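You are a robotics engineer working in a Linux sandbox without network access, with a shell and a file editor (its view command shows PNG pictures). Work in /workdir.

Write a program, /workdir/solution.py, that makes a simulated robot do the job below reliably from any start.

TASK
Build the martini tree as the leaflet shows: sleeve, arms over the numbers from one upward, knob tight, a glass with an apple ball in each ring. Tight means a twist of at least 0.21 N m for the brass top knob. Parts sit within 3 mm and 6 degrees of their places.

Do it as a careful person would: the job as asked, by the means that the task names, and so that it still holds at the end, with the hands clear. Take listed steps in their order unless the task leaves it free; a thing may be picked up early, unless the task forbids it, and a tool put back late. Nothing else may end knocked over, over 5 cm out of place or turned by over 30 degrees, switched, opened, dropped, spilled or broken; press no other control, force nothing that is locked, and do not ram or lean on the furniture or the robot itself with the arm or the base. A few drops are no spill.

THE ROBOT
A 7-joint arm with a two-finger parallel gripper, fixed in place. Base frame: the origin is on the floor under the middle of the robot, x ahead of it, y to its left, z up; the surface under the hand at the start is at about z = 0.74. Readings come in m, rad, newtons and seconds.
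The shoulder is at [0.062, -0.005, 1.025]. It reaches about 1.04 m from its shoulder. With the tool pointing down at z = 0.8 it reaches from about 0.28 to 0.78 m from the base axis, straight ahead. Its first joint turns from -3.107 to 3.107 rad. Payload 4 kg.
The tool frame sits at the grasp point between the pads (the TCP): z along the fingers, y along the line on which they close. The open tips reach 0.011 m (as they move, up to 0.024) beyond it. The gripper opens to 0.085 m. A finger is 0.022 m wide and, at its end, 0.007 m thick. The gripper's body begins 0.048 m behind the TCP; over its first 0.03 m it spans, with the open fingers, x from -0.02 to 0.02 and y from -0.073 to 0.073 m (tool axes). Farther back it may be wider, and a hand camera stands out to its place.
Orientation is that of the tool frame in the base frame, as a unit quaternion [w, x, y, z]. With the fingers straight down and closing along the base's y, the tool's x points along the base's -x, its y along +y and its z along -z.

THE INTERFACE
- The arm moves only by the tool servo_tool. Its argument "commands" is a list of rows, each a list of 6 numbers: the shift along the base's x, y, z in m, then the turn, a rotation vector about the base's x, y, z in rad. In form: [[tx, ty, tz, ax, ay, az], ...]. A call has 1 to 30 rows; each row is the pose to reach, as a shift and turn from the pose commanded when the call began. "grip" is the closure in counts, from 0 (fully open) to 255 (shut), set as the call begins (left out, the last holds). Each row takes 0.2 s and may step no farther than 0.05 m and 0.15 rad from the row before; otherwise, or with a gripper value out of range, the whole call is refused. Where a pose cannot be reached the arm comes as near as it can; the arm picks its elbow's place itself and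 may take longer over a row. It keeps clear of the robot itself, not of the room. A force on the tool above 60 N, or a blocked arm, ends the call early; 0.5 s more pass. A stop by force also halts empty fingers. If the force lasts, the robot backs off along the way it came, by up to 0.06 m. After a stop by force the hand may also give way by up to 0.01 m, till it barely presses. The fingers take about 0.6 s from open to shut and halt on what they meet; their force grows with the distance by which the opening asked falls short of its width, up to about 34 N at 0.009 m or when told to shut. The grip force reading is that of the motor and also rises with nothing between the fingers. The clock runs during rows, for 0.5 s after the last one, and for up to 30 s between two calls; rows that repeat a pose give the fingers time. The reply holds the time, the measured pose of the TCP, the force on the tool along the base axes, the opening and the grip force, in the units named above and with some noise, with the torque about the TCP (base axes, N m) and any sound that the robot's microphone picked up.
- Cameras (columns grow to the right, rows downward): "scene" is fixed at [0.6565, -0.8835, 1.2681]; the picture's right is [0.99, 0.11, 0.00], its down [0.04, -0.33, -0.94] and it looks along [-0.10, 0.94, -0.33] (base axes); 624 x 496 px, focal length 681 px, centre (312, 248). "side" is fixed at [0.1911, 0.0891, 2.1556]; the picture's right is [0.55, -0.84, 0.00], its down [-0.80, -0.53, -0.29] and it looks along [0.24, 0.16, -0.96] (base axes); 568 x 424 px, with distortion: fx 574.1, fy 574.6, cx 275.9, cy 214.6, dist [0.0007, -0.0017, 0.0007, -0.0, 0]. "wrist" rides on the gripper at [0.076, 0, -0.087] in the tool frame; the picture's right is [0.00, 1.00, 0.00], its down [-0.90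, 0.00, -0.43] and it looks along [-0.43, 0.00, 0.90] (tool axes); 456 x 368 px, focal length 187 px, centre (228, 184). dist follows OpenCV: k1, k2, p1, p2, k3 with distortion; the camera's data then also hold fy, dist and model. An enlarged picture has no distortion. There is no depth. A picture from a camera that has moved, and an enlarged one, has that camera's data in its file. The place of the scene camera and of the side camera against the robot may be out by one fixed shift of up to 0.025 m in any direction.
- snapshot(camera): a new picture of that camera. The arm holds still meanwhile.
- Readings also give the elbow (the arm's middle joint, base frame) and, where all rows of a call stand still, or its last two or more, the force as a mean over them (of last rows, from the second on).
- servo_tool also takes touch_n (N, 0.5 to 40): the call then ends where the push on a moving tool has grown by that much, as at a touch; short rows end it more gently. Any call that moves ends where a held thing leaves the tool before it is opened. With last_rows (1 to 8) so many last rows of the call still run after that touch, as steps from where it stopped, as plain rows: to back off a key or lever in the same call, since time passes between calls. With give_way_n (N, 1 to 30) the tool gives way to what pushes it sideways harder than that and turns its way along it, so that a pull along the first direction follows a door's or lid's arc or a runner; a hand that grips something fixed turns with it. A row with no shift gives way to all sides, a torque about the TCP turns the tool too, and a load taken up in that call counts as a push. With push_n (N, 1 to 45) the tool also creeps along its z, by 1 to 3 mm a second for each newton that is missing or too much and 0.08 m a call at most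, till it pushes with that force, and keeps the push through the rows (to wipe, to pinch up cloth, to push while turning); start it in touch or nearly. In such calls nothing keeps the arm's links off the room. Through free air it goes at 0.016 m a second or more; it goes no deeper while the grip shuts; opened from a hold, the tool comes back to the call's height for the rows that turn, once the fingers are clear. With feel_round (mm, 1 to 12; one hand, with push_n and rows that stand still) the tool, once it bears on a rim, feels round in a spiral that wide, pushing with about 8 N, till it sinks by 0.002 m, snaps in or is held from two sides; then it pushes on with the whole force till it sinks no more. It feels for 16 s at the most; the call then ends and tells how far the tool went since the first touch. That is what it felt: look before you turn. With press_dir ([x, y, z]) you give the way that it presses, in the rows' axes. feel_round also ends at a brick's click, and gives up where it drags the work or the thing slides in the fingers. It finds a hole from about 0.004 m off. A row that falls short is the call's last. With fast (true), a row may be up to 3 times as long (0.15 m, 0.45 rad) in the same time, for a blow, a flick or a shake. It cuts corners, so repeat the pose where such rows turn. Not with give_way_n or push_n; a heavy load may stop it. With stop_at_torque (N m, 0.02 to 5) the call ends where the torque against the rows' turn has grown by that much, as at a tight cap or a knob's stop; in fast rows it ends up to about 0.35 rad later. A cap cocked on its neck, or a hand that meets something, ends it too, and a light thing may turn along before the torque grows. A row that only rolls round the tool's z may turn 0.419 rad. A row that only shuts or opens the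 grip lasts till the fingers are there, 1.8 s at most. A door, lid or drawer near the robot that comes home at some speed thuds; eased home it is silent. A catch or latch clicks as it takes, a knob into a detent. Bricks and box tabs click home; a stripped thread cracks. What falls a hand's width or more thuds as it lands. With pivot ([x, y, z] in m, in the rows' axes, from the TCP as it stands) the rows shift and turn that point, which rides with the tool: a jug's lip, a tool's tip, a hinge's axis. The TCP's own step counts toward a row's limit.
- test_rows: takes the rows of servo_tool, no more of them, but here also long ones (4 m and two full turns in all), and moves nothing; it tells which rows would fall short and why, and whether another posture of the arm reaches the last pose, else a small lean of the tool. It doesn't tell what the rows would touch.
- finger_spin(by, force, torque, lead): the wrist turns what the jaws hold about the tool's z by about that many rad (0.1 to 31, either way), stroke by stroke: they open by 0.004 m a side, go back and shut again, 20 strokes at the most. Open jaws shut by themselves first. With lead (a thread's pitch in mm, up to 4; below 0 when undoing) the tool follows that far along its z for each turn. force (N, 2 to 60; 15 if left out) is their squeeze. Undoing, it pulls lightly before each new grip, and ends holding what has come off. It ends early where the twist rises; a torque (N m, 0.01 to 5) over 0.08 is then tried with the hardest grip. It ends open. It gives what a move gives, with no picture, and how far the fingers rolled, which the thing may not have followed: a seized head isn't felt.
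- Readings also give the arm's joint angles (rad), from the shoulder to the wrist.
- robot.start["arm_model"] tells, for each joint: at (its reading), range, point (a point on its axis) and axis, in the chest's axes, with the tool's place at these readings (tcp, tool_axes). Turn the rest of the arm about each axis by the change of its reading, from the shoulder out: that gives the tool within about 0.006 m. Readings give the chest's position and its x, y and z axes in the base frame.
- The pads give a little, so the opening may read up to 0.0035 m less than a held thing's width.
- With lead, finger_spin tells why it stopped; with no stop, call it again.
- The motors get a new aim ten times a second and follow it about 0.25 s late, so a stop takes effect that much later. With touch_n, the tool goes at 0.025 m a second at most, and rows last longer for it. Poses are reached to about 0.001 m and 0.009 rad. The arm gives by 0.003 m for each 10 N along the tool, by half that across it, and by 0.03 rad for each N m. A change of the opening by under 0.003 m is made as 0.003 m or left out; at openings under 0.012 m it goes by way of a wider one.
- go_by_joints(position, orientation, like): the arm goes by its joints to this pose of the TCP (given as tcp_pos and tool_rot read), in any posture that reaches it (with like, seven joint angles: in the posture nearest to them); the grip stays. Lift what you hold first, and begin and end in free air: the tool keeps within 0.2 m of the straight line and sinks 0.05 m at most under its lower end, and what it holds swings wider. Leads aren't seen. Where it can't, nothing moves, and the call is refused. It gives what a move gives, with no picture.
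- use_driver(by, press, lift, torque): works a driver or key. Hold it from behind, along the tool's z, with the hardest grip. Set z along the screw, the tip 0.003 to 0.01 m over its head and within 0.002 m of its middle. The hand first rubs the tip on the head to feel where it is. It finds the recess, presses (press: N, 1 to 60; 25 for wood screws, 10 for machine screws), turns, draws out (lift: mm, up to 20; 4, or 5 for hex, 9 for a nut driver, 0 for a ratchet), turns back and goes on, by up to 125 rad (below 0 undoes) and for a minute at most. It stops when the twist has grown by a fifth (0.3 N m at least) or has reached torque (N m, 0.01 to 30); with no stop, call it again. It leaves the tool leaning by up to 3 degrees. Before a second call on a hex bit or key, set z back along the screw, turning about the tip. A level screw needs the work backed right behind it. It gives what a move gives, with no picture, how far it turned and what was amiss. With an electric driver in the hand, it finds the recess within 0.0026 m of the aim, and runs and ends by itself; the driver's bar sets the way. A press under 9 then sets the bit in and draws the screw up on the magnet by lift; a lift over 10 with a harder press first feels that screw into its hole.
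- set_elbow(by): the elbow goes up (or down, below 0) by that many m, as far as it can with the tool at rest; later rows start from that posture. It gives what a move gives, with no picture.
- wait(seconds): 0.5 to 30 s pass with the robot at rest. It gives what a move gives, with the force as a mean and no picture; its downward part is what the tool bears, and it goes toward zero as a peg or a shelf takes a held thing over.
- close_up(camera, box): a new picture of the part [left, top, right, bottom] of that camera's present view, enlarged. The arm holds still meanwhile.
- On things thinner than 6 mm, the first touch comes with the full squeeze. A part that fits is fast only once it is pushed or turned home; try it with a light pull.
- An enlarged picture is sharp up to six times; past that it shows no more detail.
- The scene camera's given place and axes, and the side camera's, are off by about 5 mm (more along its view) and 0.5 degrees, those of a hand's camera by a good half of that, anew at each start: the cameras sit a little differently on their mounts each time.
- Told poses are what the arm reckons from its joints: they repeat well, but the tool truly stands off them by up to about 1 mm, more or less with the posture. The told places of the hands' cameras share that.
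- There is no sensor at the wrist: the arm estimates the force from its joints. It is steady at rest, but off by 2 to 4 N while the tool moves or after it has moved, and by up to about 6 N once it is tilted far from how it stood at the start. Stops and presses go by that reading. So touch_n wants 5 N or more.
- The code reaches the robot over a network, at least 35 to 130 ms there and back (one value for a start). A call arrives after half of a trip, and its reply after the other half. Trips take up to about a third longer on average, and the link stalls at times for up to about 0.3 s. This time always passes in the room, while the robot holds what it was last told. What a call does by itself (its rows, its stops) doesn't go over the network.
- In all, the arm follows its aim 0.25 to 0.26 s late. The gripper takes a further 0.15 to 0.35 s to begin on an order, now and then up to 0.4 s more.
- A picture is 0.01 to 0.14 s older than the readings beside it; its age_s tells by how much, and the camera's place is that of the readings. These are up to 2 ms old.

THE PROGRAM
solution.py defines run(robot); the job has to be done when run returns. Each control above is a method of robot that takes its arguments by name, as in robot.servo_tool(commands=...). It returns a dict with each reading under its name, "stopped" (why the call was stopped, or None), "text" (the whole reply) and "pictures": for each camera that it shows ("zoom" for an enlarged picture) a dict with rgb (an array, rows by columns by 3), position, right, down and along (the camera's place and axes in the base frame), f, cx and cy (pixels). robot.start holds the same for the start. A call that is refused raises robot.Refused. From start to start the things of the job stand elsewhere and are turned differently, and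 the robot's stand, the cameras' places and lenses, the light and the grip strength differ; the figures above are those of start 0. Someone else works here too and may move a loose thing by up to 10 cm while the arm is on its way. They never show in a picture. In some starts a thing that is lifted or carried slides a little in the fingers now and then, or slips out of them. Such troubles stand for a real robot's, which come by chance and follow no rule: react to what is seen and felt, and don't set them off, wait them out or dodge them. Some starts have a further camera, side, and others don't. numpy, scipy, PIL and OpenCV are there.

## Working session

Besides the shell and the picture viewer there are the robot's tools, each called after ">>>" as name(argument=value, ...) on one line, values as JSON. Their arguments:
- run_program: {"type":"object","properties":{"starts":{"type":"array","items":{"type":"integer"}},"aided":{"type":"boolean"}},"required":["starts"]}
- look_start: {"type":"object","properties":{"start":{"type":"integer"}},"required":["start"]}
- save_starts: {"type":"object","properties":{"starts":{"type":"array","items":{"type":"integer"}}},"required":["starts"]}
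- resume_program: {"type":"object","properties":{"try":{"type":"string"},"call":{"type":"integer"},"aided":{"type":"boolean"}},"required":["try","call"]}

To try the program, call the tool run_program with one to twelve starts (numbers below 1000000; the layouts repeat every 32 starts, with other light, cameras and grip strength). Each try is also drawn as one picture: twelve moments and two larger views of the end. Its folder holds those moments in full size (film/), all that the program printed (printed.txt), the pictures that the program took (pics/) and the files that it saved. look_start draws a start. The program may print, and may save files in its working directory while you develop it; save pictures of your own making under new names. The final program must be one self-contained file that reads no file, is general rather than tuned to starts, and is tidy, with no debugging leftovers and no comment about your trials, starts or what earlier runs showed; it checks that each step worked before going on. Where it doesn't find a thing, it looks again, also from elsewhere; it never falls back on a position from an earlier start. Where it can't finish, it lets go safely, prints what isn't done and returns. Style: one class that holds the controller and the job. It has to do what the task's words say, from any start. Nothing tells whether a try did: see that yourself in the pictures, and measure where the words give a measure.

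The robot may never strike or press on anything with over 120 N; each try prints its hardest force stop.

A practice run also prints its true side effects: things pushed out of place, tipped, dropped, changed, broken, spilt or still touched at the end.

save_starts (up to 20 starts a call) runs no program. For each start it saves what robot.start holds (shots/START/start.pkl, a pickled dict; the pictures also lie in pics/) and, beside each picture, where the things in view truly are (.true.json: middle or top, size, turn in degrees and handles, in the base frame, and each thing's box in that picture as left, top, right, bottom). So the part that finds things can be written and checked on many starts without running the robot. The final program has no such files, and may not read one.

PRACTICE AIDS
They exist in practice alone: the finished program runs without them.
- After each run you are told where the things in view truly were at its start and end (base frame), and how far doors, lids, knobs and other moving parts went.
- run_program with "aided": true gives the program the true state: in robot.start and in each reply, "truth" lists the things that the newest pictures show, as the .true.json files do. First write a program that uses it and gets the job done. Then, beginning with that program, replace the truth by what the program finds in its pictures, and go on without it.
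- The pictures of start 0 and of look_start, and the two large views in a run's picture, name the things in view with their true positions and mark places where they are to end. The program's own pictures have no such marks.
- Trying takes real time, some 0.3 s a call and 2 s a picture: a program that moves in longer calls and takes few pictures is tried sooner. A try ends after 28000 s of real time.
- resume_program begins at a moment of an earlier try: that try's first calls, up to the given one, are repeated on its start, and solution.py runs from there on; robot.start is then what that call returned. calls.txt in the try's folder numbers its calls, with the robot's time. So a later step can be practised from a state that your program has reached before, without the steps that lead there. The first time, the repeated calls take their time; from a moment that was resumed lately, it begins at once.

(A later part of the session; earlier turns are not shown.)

```bash
cd /workdir; cat dev/p3_grip.py dev/p4_move.py
```

```text
# ------------------------------------------------------------------------------------------- grips

# Where a part may be held: height on its axis, width there, depth behind the fingertips, and cost.
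HOLDS = {"sleeve": [(0.052, 0.028, 0.009, 0), (0.052, 0.028, 0.0045, 0.3), (0.035, 0.028, 0.0045, 0.8)],
         "arm": [(0.0235, 0.028, 0.009, 0), (0.0235, 0.028, 0.0045, 1), (0.012, 0.028, 0.0045, 2)],
         "knob": [(0.022, 0.030, 0.009, 0), (0.022, 0.030, 0.004, 0.3), (0.006, 0.024, 0.004, 1.5)],
         "glass": [(RIM, 0.056, 0.008, 0), (0.026, 0.006, 0.0045, 4)],
         "ball": [(0, 0.022, 0.0035, 0), (0, 0.022, 0.002, 1)]}
END_HOLDS = {"sleeve": [(0.035, 0.070, 0.0045, 3)], "arm": [(0.014, 0.028, 0.0045, 3)], "knob": [(0.0175, 0.035, 0.0045, 3)]}
# The cost of leaning the tool from that axis by so many degrees; above zero the camera comes towards the axis.
LEANS = {"sleeve": {-72: 2.5, -48: 1.5, -36: 1.5, 0: 2.5, 36: 1.2, 48: 0.6, 60: 0, 72: 1, 84: 2.5},
         "arm": {-60: 2.5, -36: 1.5, -24: 1.5, 0: 0.6, 36: 0, 48: 0.1, 60: 0.6, 72: 2.5},
         "knob": {-72: 2, -48: 1, 0: 0, 48: 0.5, 72: 2},
         "glass": {-60: 2.5, 0: 0, 24: 0.2, 48: 0.6, 60: 1.2, 84: 2.5},
         "ball": {-48: 2.4, 0: 0, 48: 2}}
SQUEEZE = {"sleeve": OPEN, "arm": OPEN, "knob": OPEN, "glass": 0.0075, "ball": 0.004}  # asked for, under the width
SLACK = {"sleeve": 0.011, "arm": 0.011, "knob": 0.011, "glass": 0.012, "ball": 0.008}  # to come to a part or leave it
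LIFT = 0.08  # how far the hand comes straight to a part, and takes it off
AROUND = turn("z", np.arange(24) * 15 * DEG)
PLAY = turn("z", np.array([0, -2.5, 2.5]) * DEG)  # how an arm may stand on the rod
END_FOR_END = pose(SLEEVE * UP) @ turn("x", np.pi)


def holds(thing, leans):
    """The tool poses in a thing's frame at which it can be gripped from above, with widths and costs."""
    ways = [(hold, turn("x", np.array([90, -90]) * DEG)) for hold in END_HOLDS.get(thing.kind, [])]
    upward = thing.pose[2]
    ways += [(hold, turn("z", np.arctan2(upward[1], upward[0])) @ AROUND) for hold in HOLDS[thing.kind]]
    rows = []
    for ((height, width, depth, cost), closings), lean in product(ways, leans):
        tools = pose(height * UP) @ closings @ turn("y", lean * DEG) @ POINT_DOWN
        if thing.kind == "sleeve":
            tools = np.concatenate([tools, END_FOR_END @ tools])
        rising, sideways, downward = (upward @ tools)[:, :3].T
        by_the_corner = 0.007 * rising[:, None] * (depth < 0.005) * (1, 0, 0)  # keeps a leaning pad off the table
        tools = tools @ pose(by_the_corner + (depth - fingertip(width)) * UP)
        costs = cost + np.interp(lean, *zip(*LEANS[thing.kind].items())) + 4 * abs(sideways)
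        rows += [(tools[i], width, costs[i]) for i in np.flatnonzero((abs(sideways) < 0.6) & (downward < -0.2))]
    return rows


def in_hand(kind, grip):
    """The pose of a part in the tool frame; a ball has no turn of its own and takes that of the hand."""
    return pose(grip[:3, 3], POINT_DOWN[:3, :3]) if kind == "ball" else grip


def suits(goal, seats, grip):
    """For each seat, whether a grip has the fingers close on a level line there and lean no more than the goal allows."""
    tools = seats @ inv(grip)
    from_below = grip[2, 2] > -0.1
    return (abs(tools[:, 2, 1]) < 0.25) & (tools[:, 2, 2] < -np.cos(goal.lean)) & (from_below or goal.ways is not ON_ITS_RING)


def pivoted(grip):
    """The grips that follow, step by step, when the fingers turn on an arm's hub until they hold it from above."""
    angles = np.sign(grip[1, 1]) * np.linspace(0, np.arccos(-grip[2, 2]) - 15 * DEG, 7)[1:]
    pinch = carry(grip, HUB / 2 * UP)
    return pose(pinch) @ turn("y", -angles) @ pose(-pinch) @ grip


def lifted(frames, height):
    return pose(height * UP) @ frames


def ways_off(tool):
    """Directions in which to come to a part and lift it, with costs: as steep as the fingers allow, or along them."""
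    closing, along = tool[:3, 1], tool[:3, 2]
    return [(unit(UP - closing * closing[2]), 0)] + [(-along, 2)] * bool(along[2] > -0.9)


def between(path, step=0.016):
    """Poses at short steps along a path that does not turn."""
    return np.concatenate([np.linspace(start, end, 2 + int(norm(end - start) / step)) for start, end in zip(path, path[1:])])


class MartiniTreeBuilder:
    """The controller and the job."""

    def __init__(self, robot):
        self.robot = robot
        self.tool_error = np.eye(4)  # where the fingers are in the told tool frame
        self.lag = np.zeros(6)       # how far the tool stands off the pose that was commanded
        self.read(robot.start)
        self.lens = robot.start["pictures"]["wrist"]
        self.eye_in_hand = inv(self.tool) @ self.told_camera(self.lens)  # the hand camera in the tool frame
        self.mount_error = np.eye(4)  # its true pose in its told frame
        self.base = None
        self.numbers = None  # angles of the numbers one to five in the base's frame
        self.disc = None     # the base in the scene camera's picture; None while its place is in doubt
        self.loose = []      # the parts that lie about
        self.mounted = []    # the parts on the tree, each with its seat in the base's frame
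        self.held = None     # the part in the hand, with its grip: its pose in the tool frame
        self.in_doubt = True  # whether parts may lie elsewhere than thought
        self.reviewed = False  # whether the tree has been looked over since it was last worked on
        self.tight = False   # whether the knob has been felt to be tight
        self.setbacks = 0    # how often things went wrong since the last part was mounted
        self.mendings = 0    # how often a part on the tree was taken hold of again
        self.way_out = None  # a free tool pose that a straight move leads back to
        self.boards, self.table, self.grey, self.bare = [], None, None, None
        self.fixtures = np.zeros((0, 3))
        self.random = np.random.default_rng(0)

    # ------------------------------------------------------------------------------------- moving

    def read(self, reply):
        """Takes over the readings of a reply and tells why the call was stopped, if it was."""
        self.reply = reply
        self.tool = pose(reply["tcp_pos"], Rotation.from_quat(np.roll(reply["tool_rot"], -1)).as_matrix()) @ self.tool_error
        self.joints = np.array(reply["joint angles"])
        self.opening = reply["gripper_width"]
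        return reply["stopped"]

    def slide(self, target, step=0.02, touch=None):
        """Moves the tool straight to a pose, or to a touch of so many newtons; tells why it was stopped, if it was."""
        change = difference(self.tool, target) - self.lag
        count = int(np.clip(np.ceil(max(norm(change[:3]) / step, norm(change[3:]) / 0.08)), 1, 29))
        shares = np.r_[np.arange(1, count + 1) / count, 1]
        stopped = self.read(self.robot.servo_tool(commands=np.outer(shares, change).tolist(),
                                                  **{"touch_n": touch} if touch else {}))
        miss = difference(self.tool, target)
        self.lag = 0.7 * miss * (not stopped and norm(miss[:3]) < 0.002 and norm(miss[3:]) < 0.02)
        return stopped

    def move(self, target, **options):
        """Moves the tool straight to a pose where nothing should be in its way."""
        if self.slide(target, **options):
            raise Mishap(self.reply["stopped"])

    def set_opening(self, width):
        counts = int(np.clip(round((0.0851 - width) / 0.000333), 0, 255))
        self.read(self.robot.servo_tool(commands=[[0.0] * 6], grip=counts))

    def holding(self):
        """Whether the fingers still press on the held part."""
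        return self.reply["grip_force"] > 2 and self.opening > 0.6 * self.held.width

    def tree(self):
        """The base and all that is on it."""
        for thing in self.mounted:
            thing.pose = self.base.pose @ thing.seat
        return [self.base] + self.mounted if self.base else []

    def obstacles(self, things=None, points=None):
        """A search tree over these things, or all that stand about, and these points, or the room's."""
        things = self.tree() + self.loose if things is None else things
        return search_tree(b"".join(thing.pose.tobytes() for thing in things), tuple(thing.kind for thing in things),
                           np.asarray(self.fixtures if points is None else points).tobytes())

    def round_the_rod(self):
        """A search tree over the space in which the rod may stand if someone has just moved the base."""
        points = np.vstack([grid((0, 0), 0.1, 0.025, height) for height in np.linspace(0, ROD_TOP, 8)]).reshape(-1, 3)
        return self.obstacles([], carry(self.base.pose, points[norm(points[:, :2], axis=1) < 0.1]))

    def ground(self, points):
        """Height of the table, the board or the base's disc under points."""
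        heights = np.full(len(points), TABLE)
        for board in self.boards:
            heights[(abs(carry(inv(board.pose), points)[:, :2]) < board.half).all(1)] = TABLE + BOARD
        heights[norm(points[:, :2] - self.base.pose[:2, 3], axis=1) < 0.075] = TABLE + DISC
        return heights

    def headroom(self, tools, opening):
        """How far the hand keeps above the table, and above the boards with their rings and pegs."""
        points = (hand_corners(opening) @ np.swapaxes(np.array(tools)[:, :3], 1, 2)).reshape(-1, 3)
        if self.table is None or self.disc is None:
            return points[:, 2].min() - TABLE - 0.3  # anything may stand anywhere
        ground = self.ground(points)
        return (points[:, 2] - ground - 0.0025 * (ground > TABLE)).min()

    @staticmethod
    def clearance(tools, opening, obstacles, enough=0.03):
        """The least distance from the hand to the obstacles."""
        corners = hand_corners(opening)[:, :3]
        low, high, least = corners.min(0) - enough, corners.max(0) + enough, enough
        for tool in tools:
            points = carry(inv(tool), obstacles.data[obstacles.query_ball_point(carry(tool, -0.16 * UP), 0.25)])
            points = points[((points > low) & (points < high)).all(1)]
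            least = min(least, hand_distance(points, opening).min(initial=enough))
            if least <= 0:
                break
        return least

    @staticmethod
    def elbow_room(joints, obstacles):
        """How far the middle line of the forearm keeps from the surroundings, as far as that matters."""
        elbow, wrist, _ = forward(joints)
        points = np.linspace(elbow, wrist, 6).reshape(-1, 3)
        return min(points[:, 2].min() - TABLE, obstacles.query(points, distance_upper_bound=0.1)[0].min())

    def hop(self, joints, tool, splits=3):
        """Goes by the joints to a posture and its tool pose, in shorter stages where the robot refuses."""
        orientation = np.roll(Rotation.from_matrix(tool[:3, :3]).as_quat(), 1)
        try:
            reply = self.robot.go_by_joints(position=tool[:3, 3].tolist(), orientation=orientation.tolist(),
                                            like=joints.tolist())
        except self.robot.Refused as refusal:
            if not splits:
                if mast_distance(joints) > mast_distance(self.joints):  # from close by the mast only the servo leads away
                    self.slide(tool, touch=10)
                raise NoWay("the robot refused a route") from refusal
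            halfway = (self.joints + joints) / 2
            self.hop(halfway, forward(halfway)[2], splits - 1)
            self.hop(joints, tool, splits - 1)
        else:
            if self.read(reply):
                raise Mishap(reply["stopped"])

    def travel(self, tool, joints):
        """Takes the arm to a tool pose and posture by joint moves that keep clear of everything."""
        self.way_out = None
        route = next(self.free_routes(self.joints, joints, self.obstacles()), None)
        if route is None:
            raise NoWay("found no free route")
        for stop in route[1:-1]:
            self.hop(stop, forward(stop)[2])
        self.watch_base()
        self.hop(joints, tool @ inv(self.tool_error))
        self.read(self.robot.wait(seconds=0.5))
        self.lag = np.zeros(6)

    def free_routes(self, start, goal, obstacles):
        """Those routes on which the arm, the hand and its load touch nothing."""
        def room(tool):
            least = min(self.clearance([tool], self.opening, obstacles), 0.6 * self.headroom([tool], self.opening))
            if self.held:
                load = carry(tool @ self.held.grip, cloud(self.held.kind)[::3])
                least = min(least, obstacles.query(load, distance_upper_bound=0.03)[0].min(),
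                            0.6 * (load[:, 2] - self.ground(load)).min())
            return least

        ends = forward([start, goal])[2]
        margins = [min(room(end) * 0.8, room(end) - 0.002) for end in ends]
        from_mast = min(0.062, mast_distance([start, goal]).min() - 0.005)
        from_things = min(FOREARM, self.elbow_room([start, goal], obstacles) - 0.005)

        def free(first, second, growth, most, berth):
            q = np.linspace(first, second, 3 + int((abs(second - first) @ [8, 8, 6, 6, 4, 4, 2]) * 4))
            tools = forward(q)[2]
            places = tools[:, :3, 3]
            off_line = norm(places - np.linspace(places[0], places[-1], len(q)), axis=1).max()
            if off_line > 0.17 or places[:, 2].min() < min(places[[0, -1], 2]) - 0.04:
                return False
            passing = norm(places[:, None, :2] - ends[:, :2, 3], axis=2).min(1) > 0.04
            if berth and self.base and self.clearance(tools[passing], self.opening, self.round_the_rod()) < 0.02:
                return False
            needed = np.min([margin + growth * norm(places - end[:3, 3], axis=1)
                             for margin, end in zip(margins, ends)], 0).clip(None, most)
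            return (mast_distance(q).min() > from_mast and self.elbow_room(q, obstacles) > from_things
                    and all(room(tools[i]) >= needed[i] for i in np.argsort(places[:, 2])))

        for strictness, tries in (((0.2, 0.028, True), 0), ((0.2, 0.028, False), 0), ((0.05, 0.016, False), 20),
                                  ((0.02, 0.008, False), 60)):
            for route in self.routes(start, goal, tries):
                if all(free(*leg, *strictness) for leg in zip(route, route[1:])):
                    yield route

    def routes(self, start, goal, tries):
        """Lists of postures from start to goal, the simple and low ones first, and at last some random tries."""
        def raised(q, height):
            wrist = forward(q)[1] + height * UP - SHOULDER_AT
            wrist *= min(1, 0.71 / norm(wrist))
            tool = shifted(forward(q)[2], wrist + SHOULDER_AT - forward(q)[1])
            options = inverse(tool).clip(0.1 - JOINT_LIMITS, JOINT_LIMITS - 0.1)
            return options[abs(options - q).sum(1).argmin()]

        yield [start, goal]
        for height in (0.0, 0.06, 0.12, 0.2, 0.3):
            yield [start, raised((start + goal) / 2, height), goal]
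            if height:
                first, last = raised(start, height), raised(goal, height)
                yield [start, first, goal]
                yield [start, last, goal]
                yield [start, first, last, goal]
                yield [start, first, raised((first + last) / 2, 0.03), last, goal]
        for _ in range(tries):
            first, last = (raised(q, self.random.uniform(0.03, 0.3)) for q in (start, goal))
            detour = np.linspace(first, last, 4)[1:3] + self.random.normal(0, 0.2, (2, 7))
            yield [start, first, *(raised(q, 0.05) for q in detour), last, goal]
```

```bash
cd /workdir; cat dev/p6_plan.py
```

```text
    # ----------------------------------------------------------------------------------- planning

    def undone(self):
        done = [(thing.kind, thing.number) for thing in self.mounted]
        return [step for step in STEPS if step not in done]

    def part_on_tree(self, kind, number):
        return next(thing for thing in self.mounted if thing.kind == kind and thing.number == number)

    def seats(self, kind, number):
        """The poses in the base's frame, all equally good, in which a part may be let go on the tree."""
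        if kind == "sleeve":
            return np.array([pose(DISC * UP) @ turn("z", angle) @ end for angle in self.numbers for end in (np.eye(4), END_FOR_END)])
        if kind == "arm":
            return pose((DISC + SLEEVE + number * HUB) * UP) @ turn("z", self.numbers[[number]])
        if kind == "knob":
            return pose(ROD_TOP * UP) @ AROUND
        if kind == "glass":
            return pose(carry(self.part_on_tree("arm", number).seat, (RING_AT, 0, RING_TOP)) - GLASS_WAIST * UP) @ AROUND
        mouth = carry(self.part_on_tree("glass", number).seat, RIM * UP)
        return np.array([pose(mouth + (0.006 + abs(lean) * 0.0003) * UP) @ around @ turn("y", lean * DEG)
                         for lean in (0, 15, 30, -15, -30) for around in AROUND])

    def goal(self, kind, number):
        """A part's seats on the tree, how far over and beside them the hand stops to look, and how far it may lean."""
        rise = {"sleeve": ROD_TOP - DISC + 0.02, "arm": ROD_TOP - DISC - SLEEVE - number * HUB + 0.02,
                "knob": 0.03, "glass": GLASS_WAIST + 0.025, "ball": 0.04}[kind]
        hosts = [self.part_on_tree(host, number) for host in {"glass": ["arm"], "ball": ["arm", "glass"]}.get(kind, [])]
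        return Record(seats=self.seats(kind, number), rise=rise, aside={"glass": 0.035, "ball": 0}.get(kind, 0.08),
                      hosts=hosts, lean={"knob": 0.1, "arm": 1.7}.get(kind, 1.25), ways=None, then=None)

    def parking(self, kind, then=None, ways=PARKED):
        """Seats on the bare table where a part can be set down for a new grip; they lead on to a goal, if given."""
        reach = norm((cloud(kind) - MIDDLE[kind]), axis=1).max() + 0.015
        spots = self.bare[self.bare[:, 3] > reach, :3]
        spots = spots[norm(spots - self.base.pose[:3, 3], axis=1) > CROWN + reach]
        room = self.obstacles().query(spots + 0.02 * UP, distance_upper_bound=0.2)[0].clip(0, reach + 0.08)
        merit = room - 0.6 * abs(norm(spots[:, :2], axis=1) - 0.52) + self.random.normal(0, 0.003, len(spots))
        merit[room < reach] = -np.inf
        seats = []
        for _ in range(3):
            if np.isfinite(merit.max(initial=-np.inf)):
                spot = spots[merit.argmax()]
                merit[norm(spots - spot, axis=1) < 0.12] = -np.inf
                seats.extend(inv(self.base.pose) @ pose(spot) @ resting_poses(kind, ways))
        seats = np.reshape(seats, (-1, 1, 4, 4)) @ (AROUND[:1] if kind == "arm" else AROUND)
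        return Record(seats=seats.reshape(-1, 4, 4), rise=0.06, aside=0, hosts=[], lean=1.25,
                      ways=ways, then=then, verdicts={})

    def leads_on(self, kind, seat, goal):
        """Whether a part that is parked in this seat, or a little beside it, can be taken on to where it belongs."""
        key = tuple(seat[:3, :3].round(2)[:, 2 * (kind != "arm"):].ravel()), tuple(carry(seat, MIDDLE[kind]).round(2))
        if key not in goal.verdicts:
            parked = self.base.pose @ seat
            places = (shifted(parked, aside * unit(parked[:3, 3] * (1, 1, 0))) for aside in (0.02, -0.02))
            goal.verdicts[key] = all(self.plan_pick(Record(kind=kind, pose=place), goal.then, enough=1) for place in places)
        return goal.verdicts[key]

    def whim(self, count):
        """Random costs that grow with the setbacks, so that what went wrong is not done the same way again."""
        return self.random.uniform(0, np.clip(self.setbacks - 1, 0, 4), count)

    def tightness(self, thing, width, path, joints, near, far):
        """The cost of a path for how close the hand comes to the things far, that it has no business with."""
        opening = width + SLACK[thing.kind]
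        spare = 0.0015 * (thing is not self.held)  # for a grip that turns out otherwise than planned
        if self.headroom(path, width) < 0.0005 + spare or self.elbow_room(joints, far) < FOREARM:
            return np.inf
        tools = between(path)
        tools = tools[np.argsort(tools[:, 2, 3])]
        room = self.clearance(tools, opening, far, 0.02)
        if room < 0.0015 + spare or self.clearance(tools, opening, near, 0.004) < 0.001 + spare:
            return np.inf
        return 4 * (1 - room / 0.02) ** 2

    @staticmethod
    def brushes(kind, frames, obstacles):
        """Whether a part touches the obstacles in any of these poses."""
        points = np.vstack([carry(frame, cloud(kind)) for frame in frames])
        return obstacles.query(points, distance_upper_bound=0.004)[0].min() < 0.002

    def plan_placing(self, thing, grip, width, goal, joints, limit=np.inf):
        """The cheapest way to take a part, held in this grip, to one of a goal's seats and to let go; or None."""
        indices = np.flatnonzero(suits(goal, goal.seats, grip))
        if not len(indices):
            return None
        seats = goal.seats[indices]
        tools = self.base.pose @ seats @ inv(grip)
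        lookout = pose(goal.rise * UP + goal.aside * unit(np.cross(tools[:, :3, 1], UP))) @ tools
        onward = [tools @ pose(-0.07 * UP)]
        if goal.ways is ON_ITS_RING:
            onward = [tools @ grip @ inv(later) for later in pivoted(grip)]
            onward.append(lifted(onward[-1], 0.05))
        paths = np.stack([lookout, lifted(tools, goal.rise), lifted(tools, goal.rise / 2), tools, *onward], 1)
        joints, costs = postures(paths, joints)
        costs += 3 * (1 - abs(seats[:, 2, 2])) ** 0.5 + 5 * abs(tools[:, 2, 1]) + self.whim(len(costs))
        near = self.obstacles(goal.hosts, [])
        far = self.obstacles(without(self.tree() + self.loose, thing, *goal.hosts))
        around = far if goal.ways else self.obstacles(without(self.loose, thing))
        best = None
        for i in np.argsort(costs):
            if costs[i] >= limit:
                break
            cost = costs[i] + self.tightness(thing, width, paths[i], joints[i], near, far)
            if (cost < limit and not self.brushes(thing.kind, [lookout[i] @ grip], far)
                    and not self.brushes(thing.kind, lifted(tools[i] @ grip, np.c_[[0, 0.02, 0.05]]), around)
                    and (goal.then is None or self.leads_on(thing.kind, seats[i], goal))):
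                best = Record(cost=cost, index=indices[i], seat=seats[i], path=paths[i], joints=joints[i], goal=goal)
                limit = cost - 0.3
        return best

    def plan_pick(self, thing, goal, limit=np.inf, enough=5):
        """The cheapest grip on a part with which it can be taken to a goal; or None."""
        attitudes = goal.seats[np.unique(goal.seats[:, 2, :3].round(2), axis=0, return_index=True)[1]]
        options = [Record(grip=grip, width=width, cost=cost + extra, away=away, tool=thing.pose @ tool)
                   for tool, width, cost in holds(thing, np.arange(-168, 181, 12) if goal.lean > 0.2 else [0])
                   if suits(goal, attitudes, grip := in_hand(thing.kind, inv(tool))).any()
                   for away, extra in ways_off(thing.pose @ tool)]
        if not options:
            return None
        paths = np.array([pose(np.outer((LIFT, LIFT / 2, 0), option.away)) @ option.tool for option in options])
        joints, costs = postures(paths, self.joints)
        costs += [option.cost for option in options] + self.whim(len(costs))
        near = self.obstacles([thing], [])
        far = self.obstacles(without(self.tree() + self.loose, thing))
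        best = None
        for i in np.argsort(costs):
            if costs[i] + 0.6 >= limit or not enough:
                break
            option = options[i]
            cost = costs[i] + self.tightness(thing, option.width, paths[i], joints[i], near, far)
            if cost + 0.6 < limit and (any(part is thing for part in self.mounted) or not self.brushes(
                    thing.kind, pose(np.outer(np.linspace(0.02, LIFT, 7), option.away)) @ thing.pose, far)):
                placing = self.plan_placing(thing, option.grip, option.width, goal, joints[i, 0], limit - cost)
                if placing:
                    best = Record(cost=cost + placing.cost, thing=thing, width=option.width, away=option.away,
                                  path=paths[i], joints=joints[i], placing=placing)
                    limit, enough = best.cost, enough - 1
        return best

    def goals(self, kind):
        """Where a part is to go if it is due; failing that, where it can be set down to be gripped anew."""
        due, number = self.undone()[0]
        if kind == due:
            seat = self.goal(kind, number)
            halfway = self.parking(kind, seat)
            goals = [seat, halfway, self.parking(kind, halfway)]
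            if kind == "arm":
                turning = self.parking(kind, None, ON_ITS_RING)
                goals = [seat, turning, halfway, self.parking(kind, turning)]
            yield from goals
            self.setbacks += 1
        yield self.parking(kind)

    def choose(self):
        """The best plan to pick up a loose part of the kind that is due, or first one that is in the way."""
        due, centre = self.undone()[0][0], self.base.pose[:3, 3]
        wanted = [thing for thing in self.loose if thing.kind == due]
        under_crown = [thing for thing in self.loose if norm((surface(thing) - centre)[:, :2], axis=1).min() < CROWN]
        near = [thing for thing in self.loose if any(0 < norm(middle(thing) - middle(one)) < 0.12 for one in wanted)]
        for things, kind in product((under_crown * (due == "arm"), wanted, near), KIT):
            things = [thing for thing in things if thing.kind == kind]
            for goal in self.goals(kind) if things else ():
                best = None
                for thing in things:
                    best = self.plan_pick(thing, goal, best.cost if best else np.inf) or best
                if best:
                    return best
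        self.in_doubt = True
        raise Mishap(f"found no {due} that can be gripped")
```

```bash
cd /workdir; cat dev/p7_job.py
```

```text
    # ----------------------------------------------------------------------------------- handling

    def grasp(self, plan):
        """Closes the fingers on a part, looking at it on the way down."""
        thing, target = plan.thing, plan.path[-1]
        self.travel(plan.path[0], plan.joints[0])
        self.set_opening(plan.width + SLACK[thing.kind])
        self.way_out, self.in_doubt = self.tool, True
        self.check_around(thing)
        for height in (0.025, 0):
            self.watch_base()
            before = thing.pose
            if not self.measure(thing, [self.close_up(surface(thing))], (0.002, 0.002, 0.001), 0.02):
                raise Mishap(f"the {thing.kind} is not where it was")
            pinch = carry(inv(before) @ target, fingertip(plan.width) * UP)[2] * UP
            target = shifted(target, carry(thing.pose, pinch) - carry(before, pinch),
                             np.cross(before[:3, 2], thing.pose[:3, 2]), carry(before, pinch))
            self.move(pose(height * plan.away) @ target, touch=8)
        self.set_opening(plan.width - SQUEEZE[thing.kind])
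        thing.grip, thing.width, thing.setbacks = in_hand(thing.kind, inv(self.tool) @ thing.pose), plan.width, 0
        self.loose, self.mounted = without(self.loose, thing), without(self.mounted, thing)
        self.held, thing.source = thing, Record(above=plan.path[0], joints=plan.joints[0], tool=self.tool)
        if not self.holding() or abs(self.opening + 0.001 - plan.width) > 0.004:
            self.let_go()
            raise Mishap(f"the fingers did not close on the {thing.kind}")
        self.in_doubt = False

    def pick(self, plan):
        """Takes up a loose part and sees how it lies in the hand."""
        self.grasp(plan)
        self.move(pose(LIFT * plan.away) @ self.tool, step=0.012)
        self.look_at_hand(anew=True)

    def check_around(self, thing):
        """Makes sure that what stood round a part is still in its place."""
        near = [other for other in without(self.loose, thing) if norm(middle(other) - middle(thing)) < 0.12]
        view = self.close_up(np.vstack([surface(other) for other in near + [thing]]))
        for other in near:
            if (in_sight(view, surface(other)[::8]).mean() > 0.9 and self.setbacks < 3
                    and self.is_gone(other, [view], (0.002, 0.002, 0.0001), 0.002)):
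                raise Mishap(f"a {other.kind} near the {thing.kind} is not where it was")

    def look_at_hand(self, anew=False):
        """Measures how the held part lies in the hand; unless it has just been taken, it should lie as before."""
        thing, before = self.held, self.held.grip
        if not self.holding():
            raise Mishap(f"the {thing.kind} has slipped out of the fingers")
        view = self.close_up(carry(self.tool @ before, cloud(thing.kind)), 0.006)
        turns = turn("z", np.array([0, -12, 12, -24, 24, 36] if anew and thing.kind == "sleeve" else [0]) * DEG)
        pinch = carry(self.tool, (fingertip(thing.width) - 0.008) * UP)
        swings = [(0, angle) for angle in (0, -7, 7, -14, 14, -22, 22, -30, 30)] + [(angle, 0) for angle in (-5, 5, -10, 10)]
        for slips in ([(0, (0, 0))], product((0, 0.005, 0.01), swings)):
            starts = [shifted(self.tool @ before @ turned, -drop * UP, self.tool[:3, :2] @ swing * DEG, pinch)
                      for (drop, swing), turned in product(slips, turns)]
            thing.pose = starts[0]
            seen = self.measure(thing, [view], 0.002, 0.03, 0.08, starts=starts)
            if thing.score > SURE[thing.kind]:
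                break
        if not seen:
            raise Mishap(f"cannot make out the {thing.kind} in the hand")
        thing.grip = in_hand(thing.kind, inv(self.tool) @ thing.pose)
        if not anew and (norm(thing.grip[:3, 3] - before[:3, 3]) > 0.008 or norm(thing.grip[:3, 2] - before[:3, 2]) > 0.1):
            raise Mishap(f"the {thing.kind} has slid in the fingers")

    def look_at_base(self, *views):
        if not self.measure(self.base, views, (0.002, 0.002, 1e-5), 1e-5, 0.001):
            self.disc = None
            raise Mishap("the base is not where it was")
        self.base.pose = turned_to_marks(self.base.pose, views)

    def let_go(self):
        """Opens the fingers and draws them back; until it is seen again, the part may lie anywhere."""
        thing, self.held, self.in_doubt = self.held, None, True
        thing.pose = self.tool @ thing.grip
        self.set_opening(thing.width + SLACK[thing.kind])
        self.way_out = self.tool @ pose(-0.07 * UP)
        self.move(self.way_out, step=0.012)
        return thing

    def over(self, seat, height):
        """The tool pose that has the held part at a height over its seat."""
        return lifted(self.base.pose @ seat, height) @ inv(self.held.grip)

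    def height_over(self, seat):
        return (self.tool @ self.held.grip - self.base.pose @ seat)[2, 3]

    def lower(self, seat, height, force=6, step=0.01):
        """Lowers the held part to a height over its seat; tells how far over that it has come to stand."""
        target, opening = self.over(seat, height), self.held.width + SLACK[self.held.kind]
        if self.clearance(between([self.tool, target], 0.006), opening, self.obstacles(), 0.001) <= 0:
            raise Mishap(f"the {self.held.kind} lies so in the fingers that the hand would touch something")
        self.slide(target, step, force)
        if not self.holding():
            raise Mishap(f"the {self.held.kind} has slipped out of the fingers")
        return self.height_over(seat) - height

    def thread(self, seat, entry):
        """Feels the held part past the edge that it meets at this height over its seat."""
        for attempt in range(8):
            aim = pose(0.0007 * attempt ** 0.5 * heading(2.4 * attempt)) @ seat
            self.lower(aim, entry + 0.004)
            if self.held.kind != "glass":  # its faint foot does not show against the ring
                self.look_at_hand()
            if self.lower(aim, entry - 0.015, 5, 0.003) < 0.005:
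                return
        raise Mishap(f"the {self.held.kind} does not go in")

    def come_over_rod(self, plan):
        """Measures the rod's top from aside, then brings the held part over it."""
        self.look_at_base(self.close_up(surface(self.base)), self.close_up(carry(self.base.pose, corners(0.012, SHOULDER))))
        self.way_out = self.over(plan.seat, plan.goal.rise)
        self.move(self.way_out)
        self.look_at_hand()

    def stack(self, plan, number):
        """Guides the held sleeve or arm down the rod."""
        self.come_over_rod(plan)
        self.thread(plan.seat, SHOULDER - carry(plan.seat, cloud(self.held.kind))[:, 2].min())
        if self.lower(plan.seat, -0.001, 10) > 0.003 and self.lower(plan.seat, -0.001, 20) > 0.008:
            raise Mishap(f"the {self.held.kind} sticks on the rod")

    def screw_on(self, plan, number):
        """Sets the held knob on the stud and turns it tight."""
        self.come_over_rod(plan)
        for attempt in range(8):
            aim = pose(0.0007 * attempt ** 0.5 * heading(2.4 * attempt)) @ plan.seat
            self.lower(aim, 0.004)
            self.look_at_hand()
            if self.lower(aim, -0.009, 6, 0.003) < 0.0055:
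                return self.tighten(plan, number)
        raise Mishap("the knob does not go on the stud")

    def twist(self):
        """Turns the knob on a little with the hardest grip and tells the twist, by the torque that letting go takes off."""
        self.set_opening(0)
        self.move(self.tool @ turn("z", 0.12))
        wound = self.reply["torque"][2]
        self.set_opening(self.held.width + SLACK["knob"])
        return wound - self.reply["torque"][2]

    def tighten(self, plan, number):
        """Spins the knob between the fingers down the stud until it is tight on the arms."""
        for _ in range(6):
            stopped = self.read(self.robot.finger_spin(by=31, lead=PITCH_MM, torque=1.35 * TIGHT)) or ""
            self.way_out = lifted(self.tool, 0.05)
            if stopped:
                break
            self.slide(lifted(self.tool, -self.height_over(self.rest("knob", number))), touch=8)
        self.tight = "rose to the torque" in stopped or any(self.twist() > 1.1 * TIGHT for _ in range(3))

    def hang(self, plan, number):
        """Lowers the held glass, foot first, through an arm's ring."""
        arm = self.part_on_tree("arm", number)
        view = self.close_up(carry(arm.pose, circle(RING_OUTER, 0, RING_AT)[:, :3]))
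        if self.is_gone(arm, [view], (0.002, 0.002, 0.0003), 0.003, starts=arm.pose @ PLAY):
            self.disc = None
            raise Mishap("the ring is not where it was")
        seat = self.seats("glass", number)[plan.index]
        self.way_out = self.over(seat, plan.goal.rise)
        self.move(self.way_out, touch=8)
        self.thread(seat, GLASS_WAIST)
        self.settle(plan, number)

    def settle(self, plan, number):
        """Sets the held glass upright into the ring round its stem; it is never drawn out again, as its foot may catch."""
        seat = min(self.seats("glass", number), key=lambda seat: norm(self.over(seat, 0) - self.tool))
        with suppress(Mishap):
            self.lower(seat, 0.012, 5)
            self.look_at_hand()
        with suppress(Mishap):
            if self.lower(seat, 0, 5, 0.004) > 0.004:
                self.lower(seat, 0, 7, 0.004)

    def fill(self, plan, number):
        """Brings the held ball into the mouth of a glass."""
        glass = self.part_on_tree("glass", number)
        if self.is_gone(glass, [self.close_up(surface(glass))], (0.002, 0.002, 0.001)):
            self.disc = None
            raise Mishap("the glass is not where it was")
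        if self.lower(self.seats("ball", number)[plan.index], 0, 5) > 0.003:
            raise Mishap("the hand met something over the glass")

    def rest(self, kind, number):
        """The pose in the base's frame that a part has on the finished tree."""
        if kind == "knob":
            return pose((DISC + SLEEVE + KIT["arm"] * HUB) * UP)
        if kind == "ball":
            return pose(carry(self.part_on_tree("glass", number).seat, BALL_SEAT * UP))
        return self.seats(kind, number)[0]

    def note_if_seated(self, kind, number, views):
        """Counts a part as mounted if the views show it in its place on the tree; a knob that stands higher is slack."""
        thing = Record(kind=kind, number=number, pose=self.base.pose @ self.rest(kind, number))
        starts = lifted(thing.pose, np.c_[[0, 0.004, 0.008, 0.012] if kind == "knob" else [0]])
        if not self.measure(thing, views, (0.001, 0.001, 0.0005), 0.05 if kind == "glass" else 0.003, starts=starts):
            return False
        if kind == "knob" and thing.pose[2, 3] > starts[0, 2, 3] + 0.0035:
            self.tight = False
        self.mounted.append(thing)
        return True

    def mount(self, plan, work):
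        """Does this work with the held part on the tree, lets go and sees that the part is in its place."""
        kind, number = self.undone()[0]
        self.reviewed = False
        work(plan, number)
        self.let_go()
        view = self.close_up(carry(self.base.pose @ self.rest(kind, number), cloud(kind)))
        if not self.note_if_seated(kind, number, [view]):
            raise Mishap(f"the {kind} is not in its place on the tree")

    def park(self, plan):
        """Sets the held part down on the table, lets go and sees how it lies."""
        with suppress(Mishap):
            self.look_at_hand()
        self.lower(plan.seat, -0.001)
        thing = self.let_go()
        self.loose.append(thing)
        view = self.close_up(surface(thing))
        if not any(self.measure(thing, [view], 0.003, 0.05, 0.2, reach) for reach in (0.003, 0.007)):
            raise Mishap(f"the {thing.kind} is not where it was let go")

    def turn_over(self, plan):
        """Stands an arm that is held from below on its ring, and turns the fingers on its hub until they hold from above."""
        self.look_at_hand()
        self.lower(plan.seat, -0.002)
        arm = self.tool @ self.held.grip
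        for grip in pivoted(self.held.grip):
            self.move(arm @ inv(grip))
            self.held.grip = grip
        self.way_out = lifted(self.tool, 0.05)
        self.move(self.way_out)
        self.look_at_hand(anew=True)

    def put_back(self):
        """Sets the held part down where it was taken, or, if there is no way there, on what is under it."""
        source = self.held.source
        try:
            self.travel(source.above, source.joints)
            self.slide(lifted(source.tool, -0.002), touch=6)
        except NoWay:
            self.slide(lifted(self.tool, TABLE - self.tool[2, 3]), touch=6)
        self.let_go()

    def put_down(self):
        """Takes the held part to the tree, or else to the table; after some setbacks with it, it is set down anyhow."""
        thing, in_doubt = self.held, self.in_doubt
        goals = self.goals(thing.kind) if thing.setbacks < 3 else [self.parking(thing.kind)] * (thing.setbacks < 6)
        plans = (self.plan_placing(thing, thing.grip, thing.width, goal, self.joints) for goal in goals)
        plan = next(filter(None, plans), None)
        if plan is None:
            self.put_back()
            raise Mishap(f"found no place for the {thing.kind}")
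        self.travel(plan.path[0], plan.joints[0])
        self.way_out = self.tool
        if plan.goal.ways is PARKED:
            self.park(plan)
        elif plan.goal.ways is ON_ITS_RING:
            self.turn_over(plan)
        else:
            self.look_at_hand()
            self.mount(plan, {"knob": self.screw_on, "glass": self.hang, "ball": self.fill}.get(thing.kind, self.stack))
        self.in_doubt = in_doubt

    def amiss(self):
        """The parts on the tree that need a hand: a knob that is not tight, and glasses that hang askew."""
        askew = min(ASKEW + 0.5 * DEG * self.mendings, 6 * DEG)
        return [thing for thing in self.mounted if thing.kind == "knob" and not self.tight
                or thing.kind == "glass" and thing.pose[2, 2] < np.cos(askew)]

    def mend(self, thing):
        """Takes hold of a part on the tree again, to tighten it or to set it upright."""
        self.setbacks += 1
        self.mendings += 1
        plan = self.plan_pick(thing, self.goal(thing.kind, thing.number))
        if plan is None:
            self.in_doubt = True
            raise Mishap(f"found no grip on the {thing.kind} on the tree")
        self.grasp(plan)
        self.mount(plan.placing, self.tighten if thing.kind == "knob" else self.settle)
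        self.in_doubt = False

    # ------------------------------------------------------------------------------------ the job

    def review_tree(self):
        """Looks at the tree from three sides to see which parts are on it, and gives the views."""
        centre = self.base.pose[:3, 3]
        views = self.from_three_sides(centre, np.vstack([circle(CROWN, height)[:, :3] for height in (0, ROD_TOP)]) + centre)
        self.look_at_base(*views)
        for thing in self.tree()[1:]:
            if thing.kind == "arm":
                self.measure(thing, views, (0.0005, 0.0005, 0.0003), 0.003, starts=thing.pose @ PLAY)
            if thing.kind in ("glass", "ball") and self.is_gone(thing, views, 0.001, 0.05):
                self.mounted = without(self.mounted, thing)
        undone = self.undone()
        for kind, number in [step for step in undone if step == undone[0] or step[0] == undone[0][0] == "ball"]:
            self.note_if_seated(kind, number, views)
        self.reviewed = True
        return views

    def advance(self):
        """Does the next thing that has to be done."""
        if self.disc is None:
            self.find_base()
        elif self.held:
            self.put_down()
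        elif self.in_doubt:
            self.survey()
        elif not self.reviewed and self.undone()[:1] in ([("glass", 0)], [("ball", 0)], []):
            self.review_tree()
        elif self.amiss():
            self.mend(self.amiss()[0])
        else:
            self.pick(self.choose())

    def back_out(self):
        """Gets the hand into free air after a mishap."""
        self.setbacks += 1
        self.read(self.robot.wait(seconds=0.5))
        if self.held and not self.holding():
            self.set_opening(self.held.width + SLACK[self.held.kind])
            self.held, self.in_doubt = None, True
        if self.held:
            self.held.setbacks += 1
        if self.way_out is not None and self.slide(self.way_out, 0.01, 8 if self.held else 20) and self.held:
            with suppress(Mishap):
                self.let_go()  # it has caught on something

    def build(self):
        """Works until the tree is seen to be complete or nothing more comes of it, and says what is left undone."""
        fewest, fruitless = len(STEPS), 0
        while (self.undone() or self.amiss() or not self.reviewed) and fruitless < 40:
            try:
                self.advance()
            except (Mishap, self.robot.Refused) as mishap:
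                self.log(f"MISHAP {mishap}")  # DEBUG
                print(f"Trying again: {str(mishap).split(';')[0]}.")
                if CONFIG.get("strict"): return  # DEBUG
                self.back_out()
            fruitless += 1
            if len(self.undone()) < fewest:
                fewest, fruitless, self.setbacks = len(self.undone()), 0, 0
        if self.held:
            with suppress(Mishap, self.robot.Refused):
                self.put_back()
        left = [f"{kind} {number + 1}" for kind, number in self.undone() + [(part.kind, part.number) for part in self.amiss()]]
        print(f"Not done: {', '.join(left)}." if left else "The martini tree is built.")


def run(robot):
    MartiniTreeBuilder(robot).build()
```

```bash
cd /workdir; cat dev/p5_look.py
```

```text
    # ------------------------------------------------------------------------------------ looking

    @staticmethod
    def told_camera(picture):
        axes = np.column_stack([picture["right"], picture["down"], picture["along"]])
        return pose(picture["position"], Rotation.from_matrix(axes).as_matrix())

    def make_view(self, picture):
        image = picture["rgb"].astype(np.float32)
        told = self.told_camera(picture)
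        edges, noise = edge_field(image)
        return Record(image=image, edges=edges, noise=noise, planes=None, told=told, camera=told @ self.mount_error,
                      focal=picture["f"], centre=np.array([picture["cx"], picture["cy"]]) - 0.5,
                      tool=self.tool, opening=self.opening)

    def enlarge(self, box):
        return self.robot.close_up(camera="wrist", box=[int(round(edge)) for edge in box])["pictures"]["zoom"]

    def pixel_shares(self, camera, points):
        """Where points lie in the picture of the hand camera at this pose, as shares of its width and height."""
        size = np.array(self.lens["rgb"].shape[1::-1])
        return project(Record(camera=camera, focal=self.lens["f"], centre=size / 2), points) / size

    def close_up(self, points, border=0.01):
        """An enlarged view that holds these points and a border round them."""
        camera, size = self.tool @ self.eye_in_hand, np.array(self.lens["rgb"].shape[1::-1])
        shares = self.pixel_shares(camera, points).clip(0, 1)
        border = border * self.lens["f"] / size / norm(points - camera[:3, 3], axis=1).min()
        extent = np.clip((np.ptp(shares, axis=0) + 2 * border).max(), 1 / 6, 1)
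        corner = ((shares.min(0) + shares.max(0) - extent) / 2).clip(0, 1 - extent)
        return self.make_view(self.enlarge(np.r_[corner * size, (corner + extent) * size]))

    def panorama(self, zoom=3):
        """One large view, put together from enlarged pictures of all that the fingers leave free."""
        height, width = self.lens["rgb"].shape[:2]
        rows = int(np.ceil(0.6 * zoom))
        image = np.zeros((rows * height - zoom, zoom * width, 3), np.float32)
        whole = {"f": zoom * self.lens["f"], "cx": zoom * self.lens["cx"], "cy": zoom * self.lens["cy"]}
        for column, row in product(range(zoom), range(rows)):
            tile = self.enlarge(np.array([column, row, column + 1, row + 1]) * [width, height, width, height] / zoom)
            scale = whole["f"] / tile["f"]
            warp = np.array([[scale, 0, whole["cx"] - 0.5 - scale * (tile["cx"] - 0.5)],
                             [0, scale, whole["cy"] - 0.5 - scale * (tile["cy"] - 0.5)]])
            part = cv2.warpAffine(tile["rgb"], warp, image.shape[1::-1], flags=cv2.INTER_CUBIC,
                                  borderMode=cv2.BORDER_REPLICATE).astype(np.float32)
            top, left = row * height, column * width
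            if column or row:  # each picture has its own exposure
                seam = np.s_[top:top + height, left - 1] if column else np.s_[top - 1, :width]
                part *= np.median((image[seam] + 1) / (part[seam] + 1))
            image[top:top + height, left:left + width] = part[top:top + height, left:left + width]
        return self.make_view({**tile, **whole, "rgb": image})

    def go_to_see(self, point, offset, wanted):
        """Aims the camera at a point from about this offset, so that most of the wanted points are in view."""
        inward = unit((SHOULDER_AT - point) * (1, 1, 0))
        tools, costs = [], []
        pulls = (-0.45, -0.3, -0.15, 0, 0.15, 0.3, 0.5, 0.75, 1)
        for pull, scale, roll in product(pulls, (0.85, 1, 1.2, 1.5), np.arange(12) * 30 * DEG):
            eye = point + scale * norm(offset) * unit(unit(offset) + pull * inward)
            ray = unit(point - eye)
            right = unit(np.cross(np.cross(ray, heading(roll)), ray))
            camera = pose(eye, np.column_stack([right, np.cross(ray, right), ray])) @ turn("x", -18 * DEG)
            tools.append(camera @ inv(self.eye_in_hand))
            shares = self.pixel_shares(camera, wanted)
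            costs.append(4 * abs(pull) + 6 * abs(scale - 1) + 12 * ((shares < 0.03) | (shares > (0.97, 0.62))).any(1).mean())
        joints, effort = postures(np.array(tools)[:, None], self.joints)
        obstacles = self.obstacles()
        usable = (i for i in np.argsort(effort + costs) if np.isfinite(effort[i])
                  and self.clearance([tools[i]], self.opening, obstacles) > 0.025
                  and self.headroom([tools[i]], self.opening) > 0.03
                  and self.elbow_room(joints[i], obstacles) > FOREARM)
        for i in islice(usable, 6):
            with suppress(NoWay):
                self.travel(tools[i], joints[i, 0])
                return
        raise NoWay("found no place to look from")

    def all_but(self, thing):
        """The things that may hide this one."""
        in_the_hand = [Record(kind=self.held.kind, pose=self.tool @ self.held.grip)] if self.held else []
        return without(self.tree() + self.loose, thing) + in_the_hand * (self.held is not thing)

    def is_gone(self, thing, views, *spreads, **more):
        """Measures a thing that the views should show well; tells whether they show that it is not there."""
        shown = sum(len(visible_outline(view, thing.kind, thing.pose, self.all_but(thing))) for view in views)
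        return shown > 25 and not self.measure(thing, views, *spreads, **more) and thing.score < 0.6 * SURE[thing.kind]

    def measure(self, thing, views, shift=0.002, tilt=0.03, yaw=0.05, reach=0.004, starts=None):
        """Fits a thing to views, near where it is thought to be or near one of the starts; tells whether it is there."""
        spread = np.r_[np.broadcast_to(shift, 3), tilt, tilt, yaw]
        found = best_fit(thing.kind, [thing.pose] if starts is None else starts, views, spread, reach, self.all_but(thing))
        thing.score = found.score
        if thing.score > 0.8 * SURE[thing.kind]:
            thing.pose, thing.seat = found.pose, inv(self.base.pose) @ found.pose
        return thing.score > 0.8 * SURE[thing.kind]

    def find_base(self):
        """Looks for the base from high up."""
        self.slide(lifted(self.tool, max(0, TABLE + 0.38 - self.tool[2, 3])), touch=10 if self.base else None)
        for azimuth in (22, -20, 55, 0, -55, 40):
            with suppress(Mishap):
                outward = heading(azimuth * DEG)
                aim = 0.56 * outward + TABLE * UP
                self.go_to_see(aim, 0.52 * UP - 0.04 * outward, oblong(aim, outward, 0.22, 0.42))
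                overview = self.panorama(2)
                self.study_base(dark_disc(overview))
                self.boards = self.boards or find_boards([overview], self.base.pose)
                self.watch_base(anew=True)
                return
        raise Mishap("did not find the base")

    def from_three_sides(self, centre, points):
        """Views of points from three places high over a centre."""
        views = []
        for angle in (-100, 0, 100):
            side = carry(turn("z", angle * DEG), unit(centre * (-1, -1, 0)))
            self.go_to_see(centre + 0.05 * UP, 0.12 * side + 0.4 * UP, points[::len(points) // 50])
            views.append(self.close_up(points))
        return views

    def study_base(self, frame):
        """Measures the base and reads its numbers."""
        views = self.from_three_sides(frame[:3, 3], carry(frame, cloud("base")))
        frame, _, score = calibrate(frame, views)
        frame = turned_to_marks(frame, views)
        numbers, likeness = read_numbers(frame, views)
        self.log(f"BASE score {score:.2f} numbers {likeness:.2f} {numbers / DEG}")  # DEBUG
        if min(score / SURE["base"], likeness / 0.6) < (0.6 if self.mounted else 1):
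            raise Mishap("that is not the base")
        self.base, self.numbers = Record(kind="base", pose=frame @ turn("z", numbers[0])), numbers - numbers[0]

    def watch_base(self, anew=False):
        """Makes sure by the scene camera, unless the arm is in its way, that the base has not been moved."""
        if not (anew or self.disc):
            return
        picture = self.robot.snapshot(camera="scene")["pictures"]["scene"]
        light = cv2.GaussianBlur(picture["rgb"].mean(2, dtype=np.float32), (0, 0), 1.5)
        eye = Record(camera=self.told_camera(picture), focal=picture["f"], centre=(picture["cx"], picture["cy"]))
        if anew:
            rim = project(eye, carry(self.base.pose, circle(0.075, DISC / 2)[:, :3]))
            size = np.ptp(rim, axis=0).astype(int)
            darkest = cv2.minMaxLoc(cv2.getRectSubPix(cv2.blur(light, size), (51, 51), rim.mean(0)))[2]
            centre = rim.mean(0) + darkest - 25
            self.disc = Record(centre=centre, size=size + 16, patch=cv2.getRectSubPix(light, size + 16, centre))
        window = cv2.getRectSubPix(light, self.disc.size + (160, 100), self.disc.centre)
        likeness = cv2.matchTemplate(window, self.disc.patch, cv2.TM_CCOEFF_NORMED)
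        elbow, wrist, tool = forward(self.joints)
        arm = project(eye, np.vstack([np.linspace(elbow, wrist, 8), np.linspace(wrist, tool[:3, 3], 8)]))
        hidden = (abs(arm - self.disc.centre) < self.disc.size / 2 + 0.4 * self.disc.size[0]).all(1).any()
        self.log(f"WATCH here {likeness[49:52, 78:83].max():.2f} best {likeness.max():.2f} {np.array(cv2.minMaxLoc(likeness)[3]) - (80, 50)} {'hidden' * int(hidden)}")  # DEBUG
        if not hidden and likeness.max() > max(0.68, likeness[49:52, 78:83].max() + 0.08):
            self.disc = None
            raise Mishap("the base has been moved")

    def survey(self):
        """Takes stock of the parts on the tree and those that lie about; looks a second time if some are missing."""
        found, of_the_tree = [], [] if self.table is None else self.review_tree()
        for breadth, strictness in ((1, 1), (1.1, 0.8)):
            if any(self.missing(kind, found) for kind in KIT):
                views = self.look_over_table(breadth)
                if self.table is None:
                    self.get_bearings(views)
                self.loose = found = self.take_stock(views + of_the_tree, found, strictness)
        self.in_doubt = False

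    def missing(self, kind, found):
        return KIT[kind] - sum(thing.kind == kind for thing in self.mounted + found + [self.held] if thing)

    def look_over_table(self, breadth):
        """Views from several places of the table round the base and the boards; a breadth over one takes in more."""
        if len(self.boards) == 2:
            first, second = (board.pose[:3, 3] - BOARD * UP for board in self.boards)
            centre, outward = (first + second) / 2, unit(np.cross(first - second, UP))
        else:
            centre, outward = self.base.pose[:3, 3], unit(self.base.pose[:3, 3] * (1, 1, 0))
        outward *= np.sign(outward @ centre)
        along = np.cross(UP, outward)
        along *= np.sign(along @ (self.tool[:3, 3] - centre) + 1e-6)
        wanted, views = oblong(centre, outward, 0.26 * breadth, 0.52 * breadth), []
        for aside, back in ((0.33, 0.2), (0, 0.2), (-0.33, 0.2), (-0.38, 0.03), (-0.15, 0.03), (0.15, 0.03), (0.38, 0.03)):
            with suppress(NoWay):
                aim = centre + self.random.normal((breadth * aside, 0.02), 0.02) @ (along, outward)
                self.go_to_see(aim, 0.46 * UP - back * outward, wanted[abs((wanted - aim) @ along) < 0.35])
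                views.append(self.panorama())
        for aside in (0.13, 0, -0.13) if self.table is None else ():  # for what stands at the back
            with suppress(NoWay):
                aim = centre + 0.28 * outward + 0.1 * UP
                wanted = np.vstack([oblong(aim + height * UP, outward, 0.06, 0.35) for height in (-0.1, 0.18)])
                self.go_to_see(aim, 0.38 * UP - 0.42 * outward + aside * along, wanted)
                views.append(self.panorama(2))
        if len(views) < 3:
            raise Mishap("saw too little of the table")
        return views

    def get_bearings(self, views):
        """Finds the true places of the camera and of the fingers on the hand, and the fixed things in the room."""
        frame, self.mount_error, _ = calibrate(self.base.pose, views)
        self.base.pose = turned_to_marks(frame, views)
        leaflets = find_leaflets(views, self.random)
        if not leaflets and self.setbacks < 2:
            raise Mishap("did not see where the leaflet stands")
        fingers = [self.close_up(carry(self.tool, pad[:, :3]), 0.009) for pad in np.split(pad_edges(self.opening), 2)]
        self.tool_error = pose(finger_offset(fingers))
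        self.read(self.reply)
        self.eye_in_hand = inv(self.tool) @ fingers[0].camera
        self.log(f'CALIBRATED {difference(np.eye(4), self.mount_error) * 1000} fingers {self.tool_error[:3, 3] * 1000} base {self.base.pose[:3, 3] * 1000}')  # DEBUG
        self.grey, self.boards = table_grey(views, self.base.pose), find_boards(views, self.base.pose)
        self.table = find_table(views, self.base.pose, self.boards)
        self.fixtures = np.vstack(leaflets + [fence(self.table)])
        self.bare = bare_table(views, self.base.pose, self.table, self.grey)

    def take_stock(self, views, found, strictness):
        """The parts found so far, and those of the missing ones that the views show."""
        spots = grid(self.base.pose[:3, 3], 0.62, 0.0027).reshape(-1, 3)
        spots = spots[within(self.table, spots, -0.02) & (norm(spots[:, :2], axis=1) < 1.0)]
        spots = spots[cKDTree(self.fixtures[:, :2]).query(spots[:, :2], distance_upper_bound=0.007)[0] > 0.007]
        spots = spots[busy(views, spots + 0.02 * UP)]
        spots[:, 2] = self.ground(spots)
        for ways, kind in product((USUAL, UNUSUAL), KIT):
            if self.missing(kind, found) and kind in ways:
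                found = found + search(kind, self.missing(kind, found), views, spots, self.tree() + found, self.grey,
                                       ways, strictness)
        for arm in [thing for thing in found if thing.kind == "arm" and thing.score < 0.8]:  # it may be upside down
            near = spots[norm(spots - middle(arm), axis=1) < 0.03]
            rivals = search("arm", 1, views, near, self.tree() + without(found, arm), self.grey, UNUSUAL, strictness)
            found = without(found, arm) + [max([arm] + rivals, key=lambda thing: thing.score)]
        return found
```

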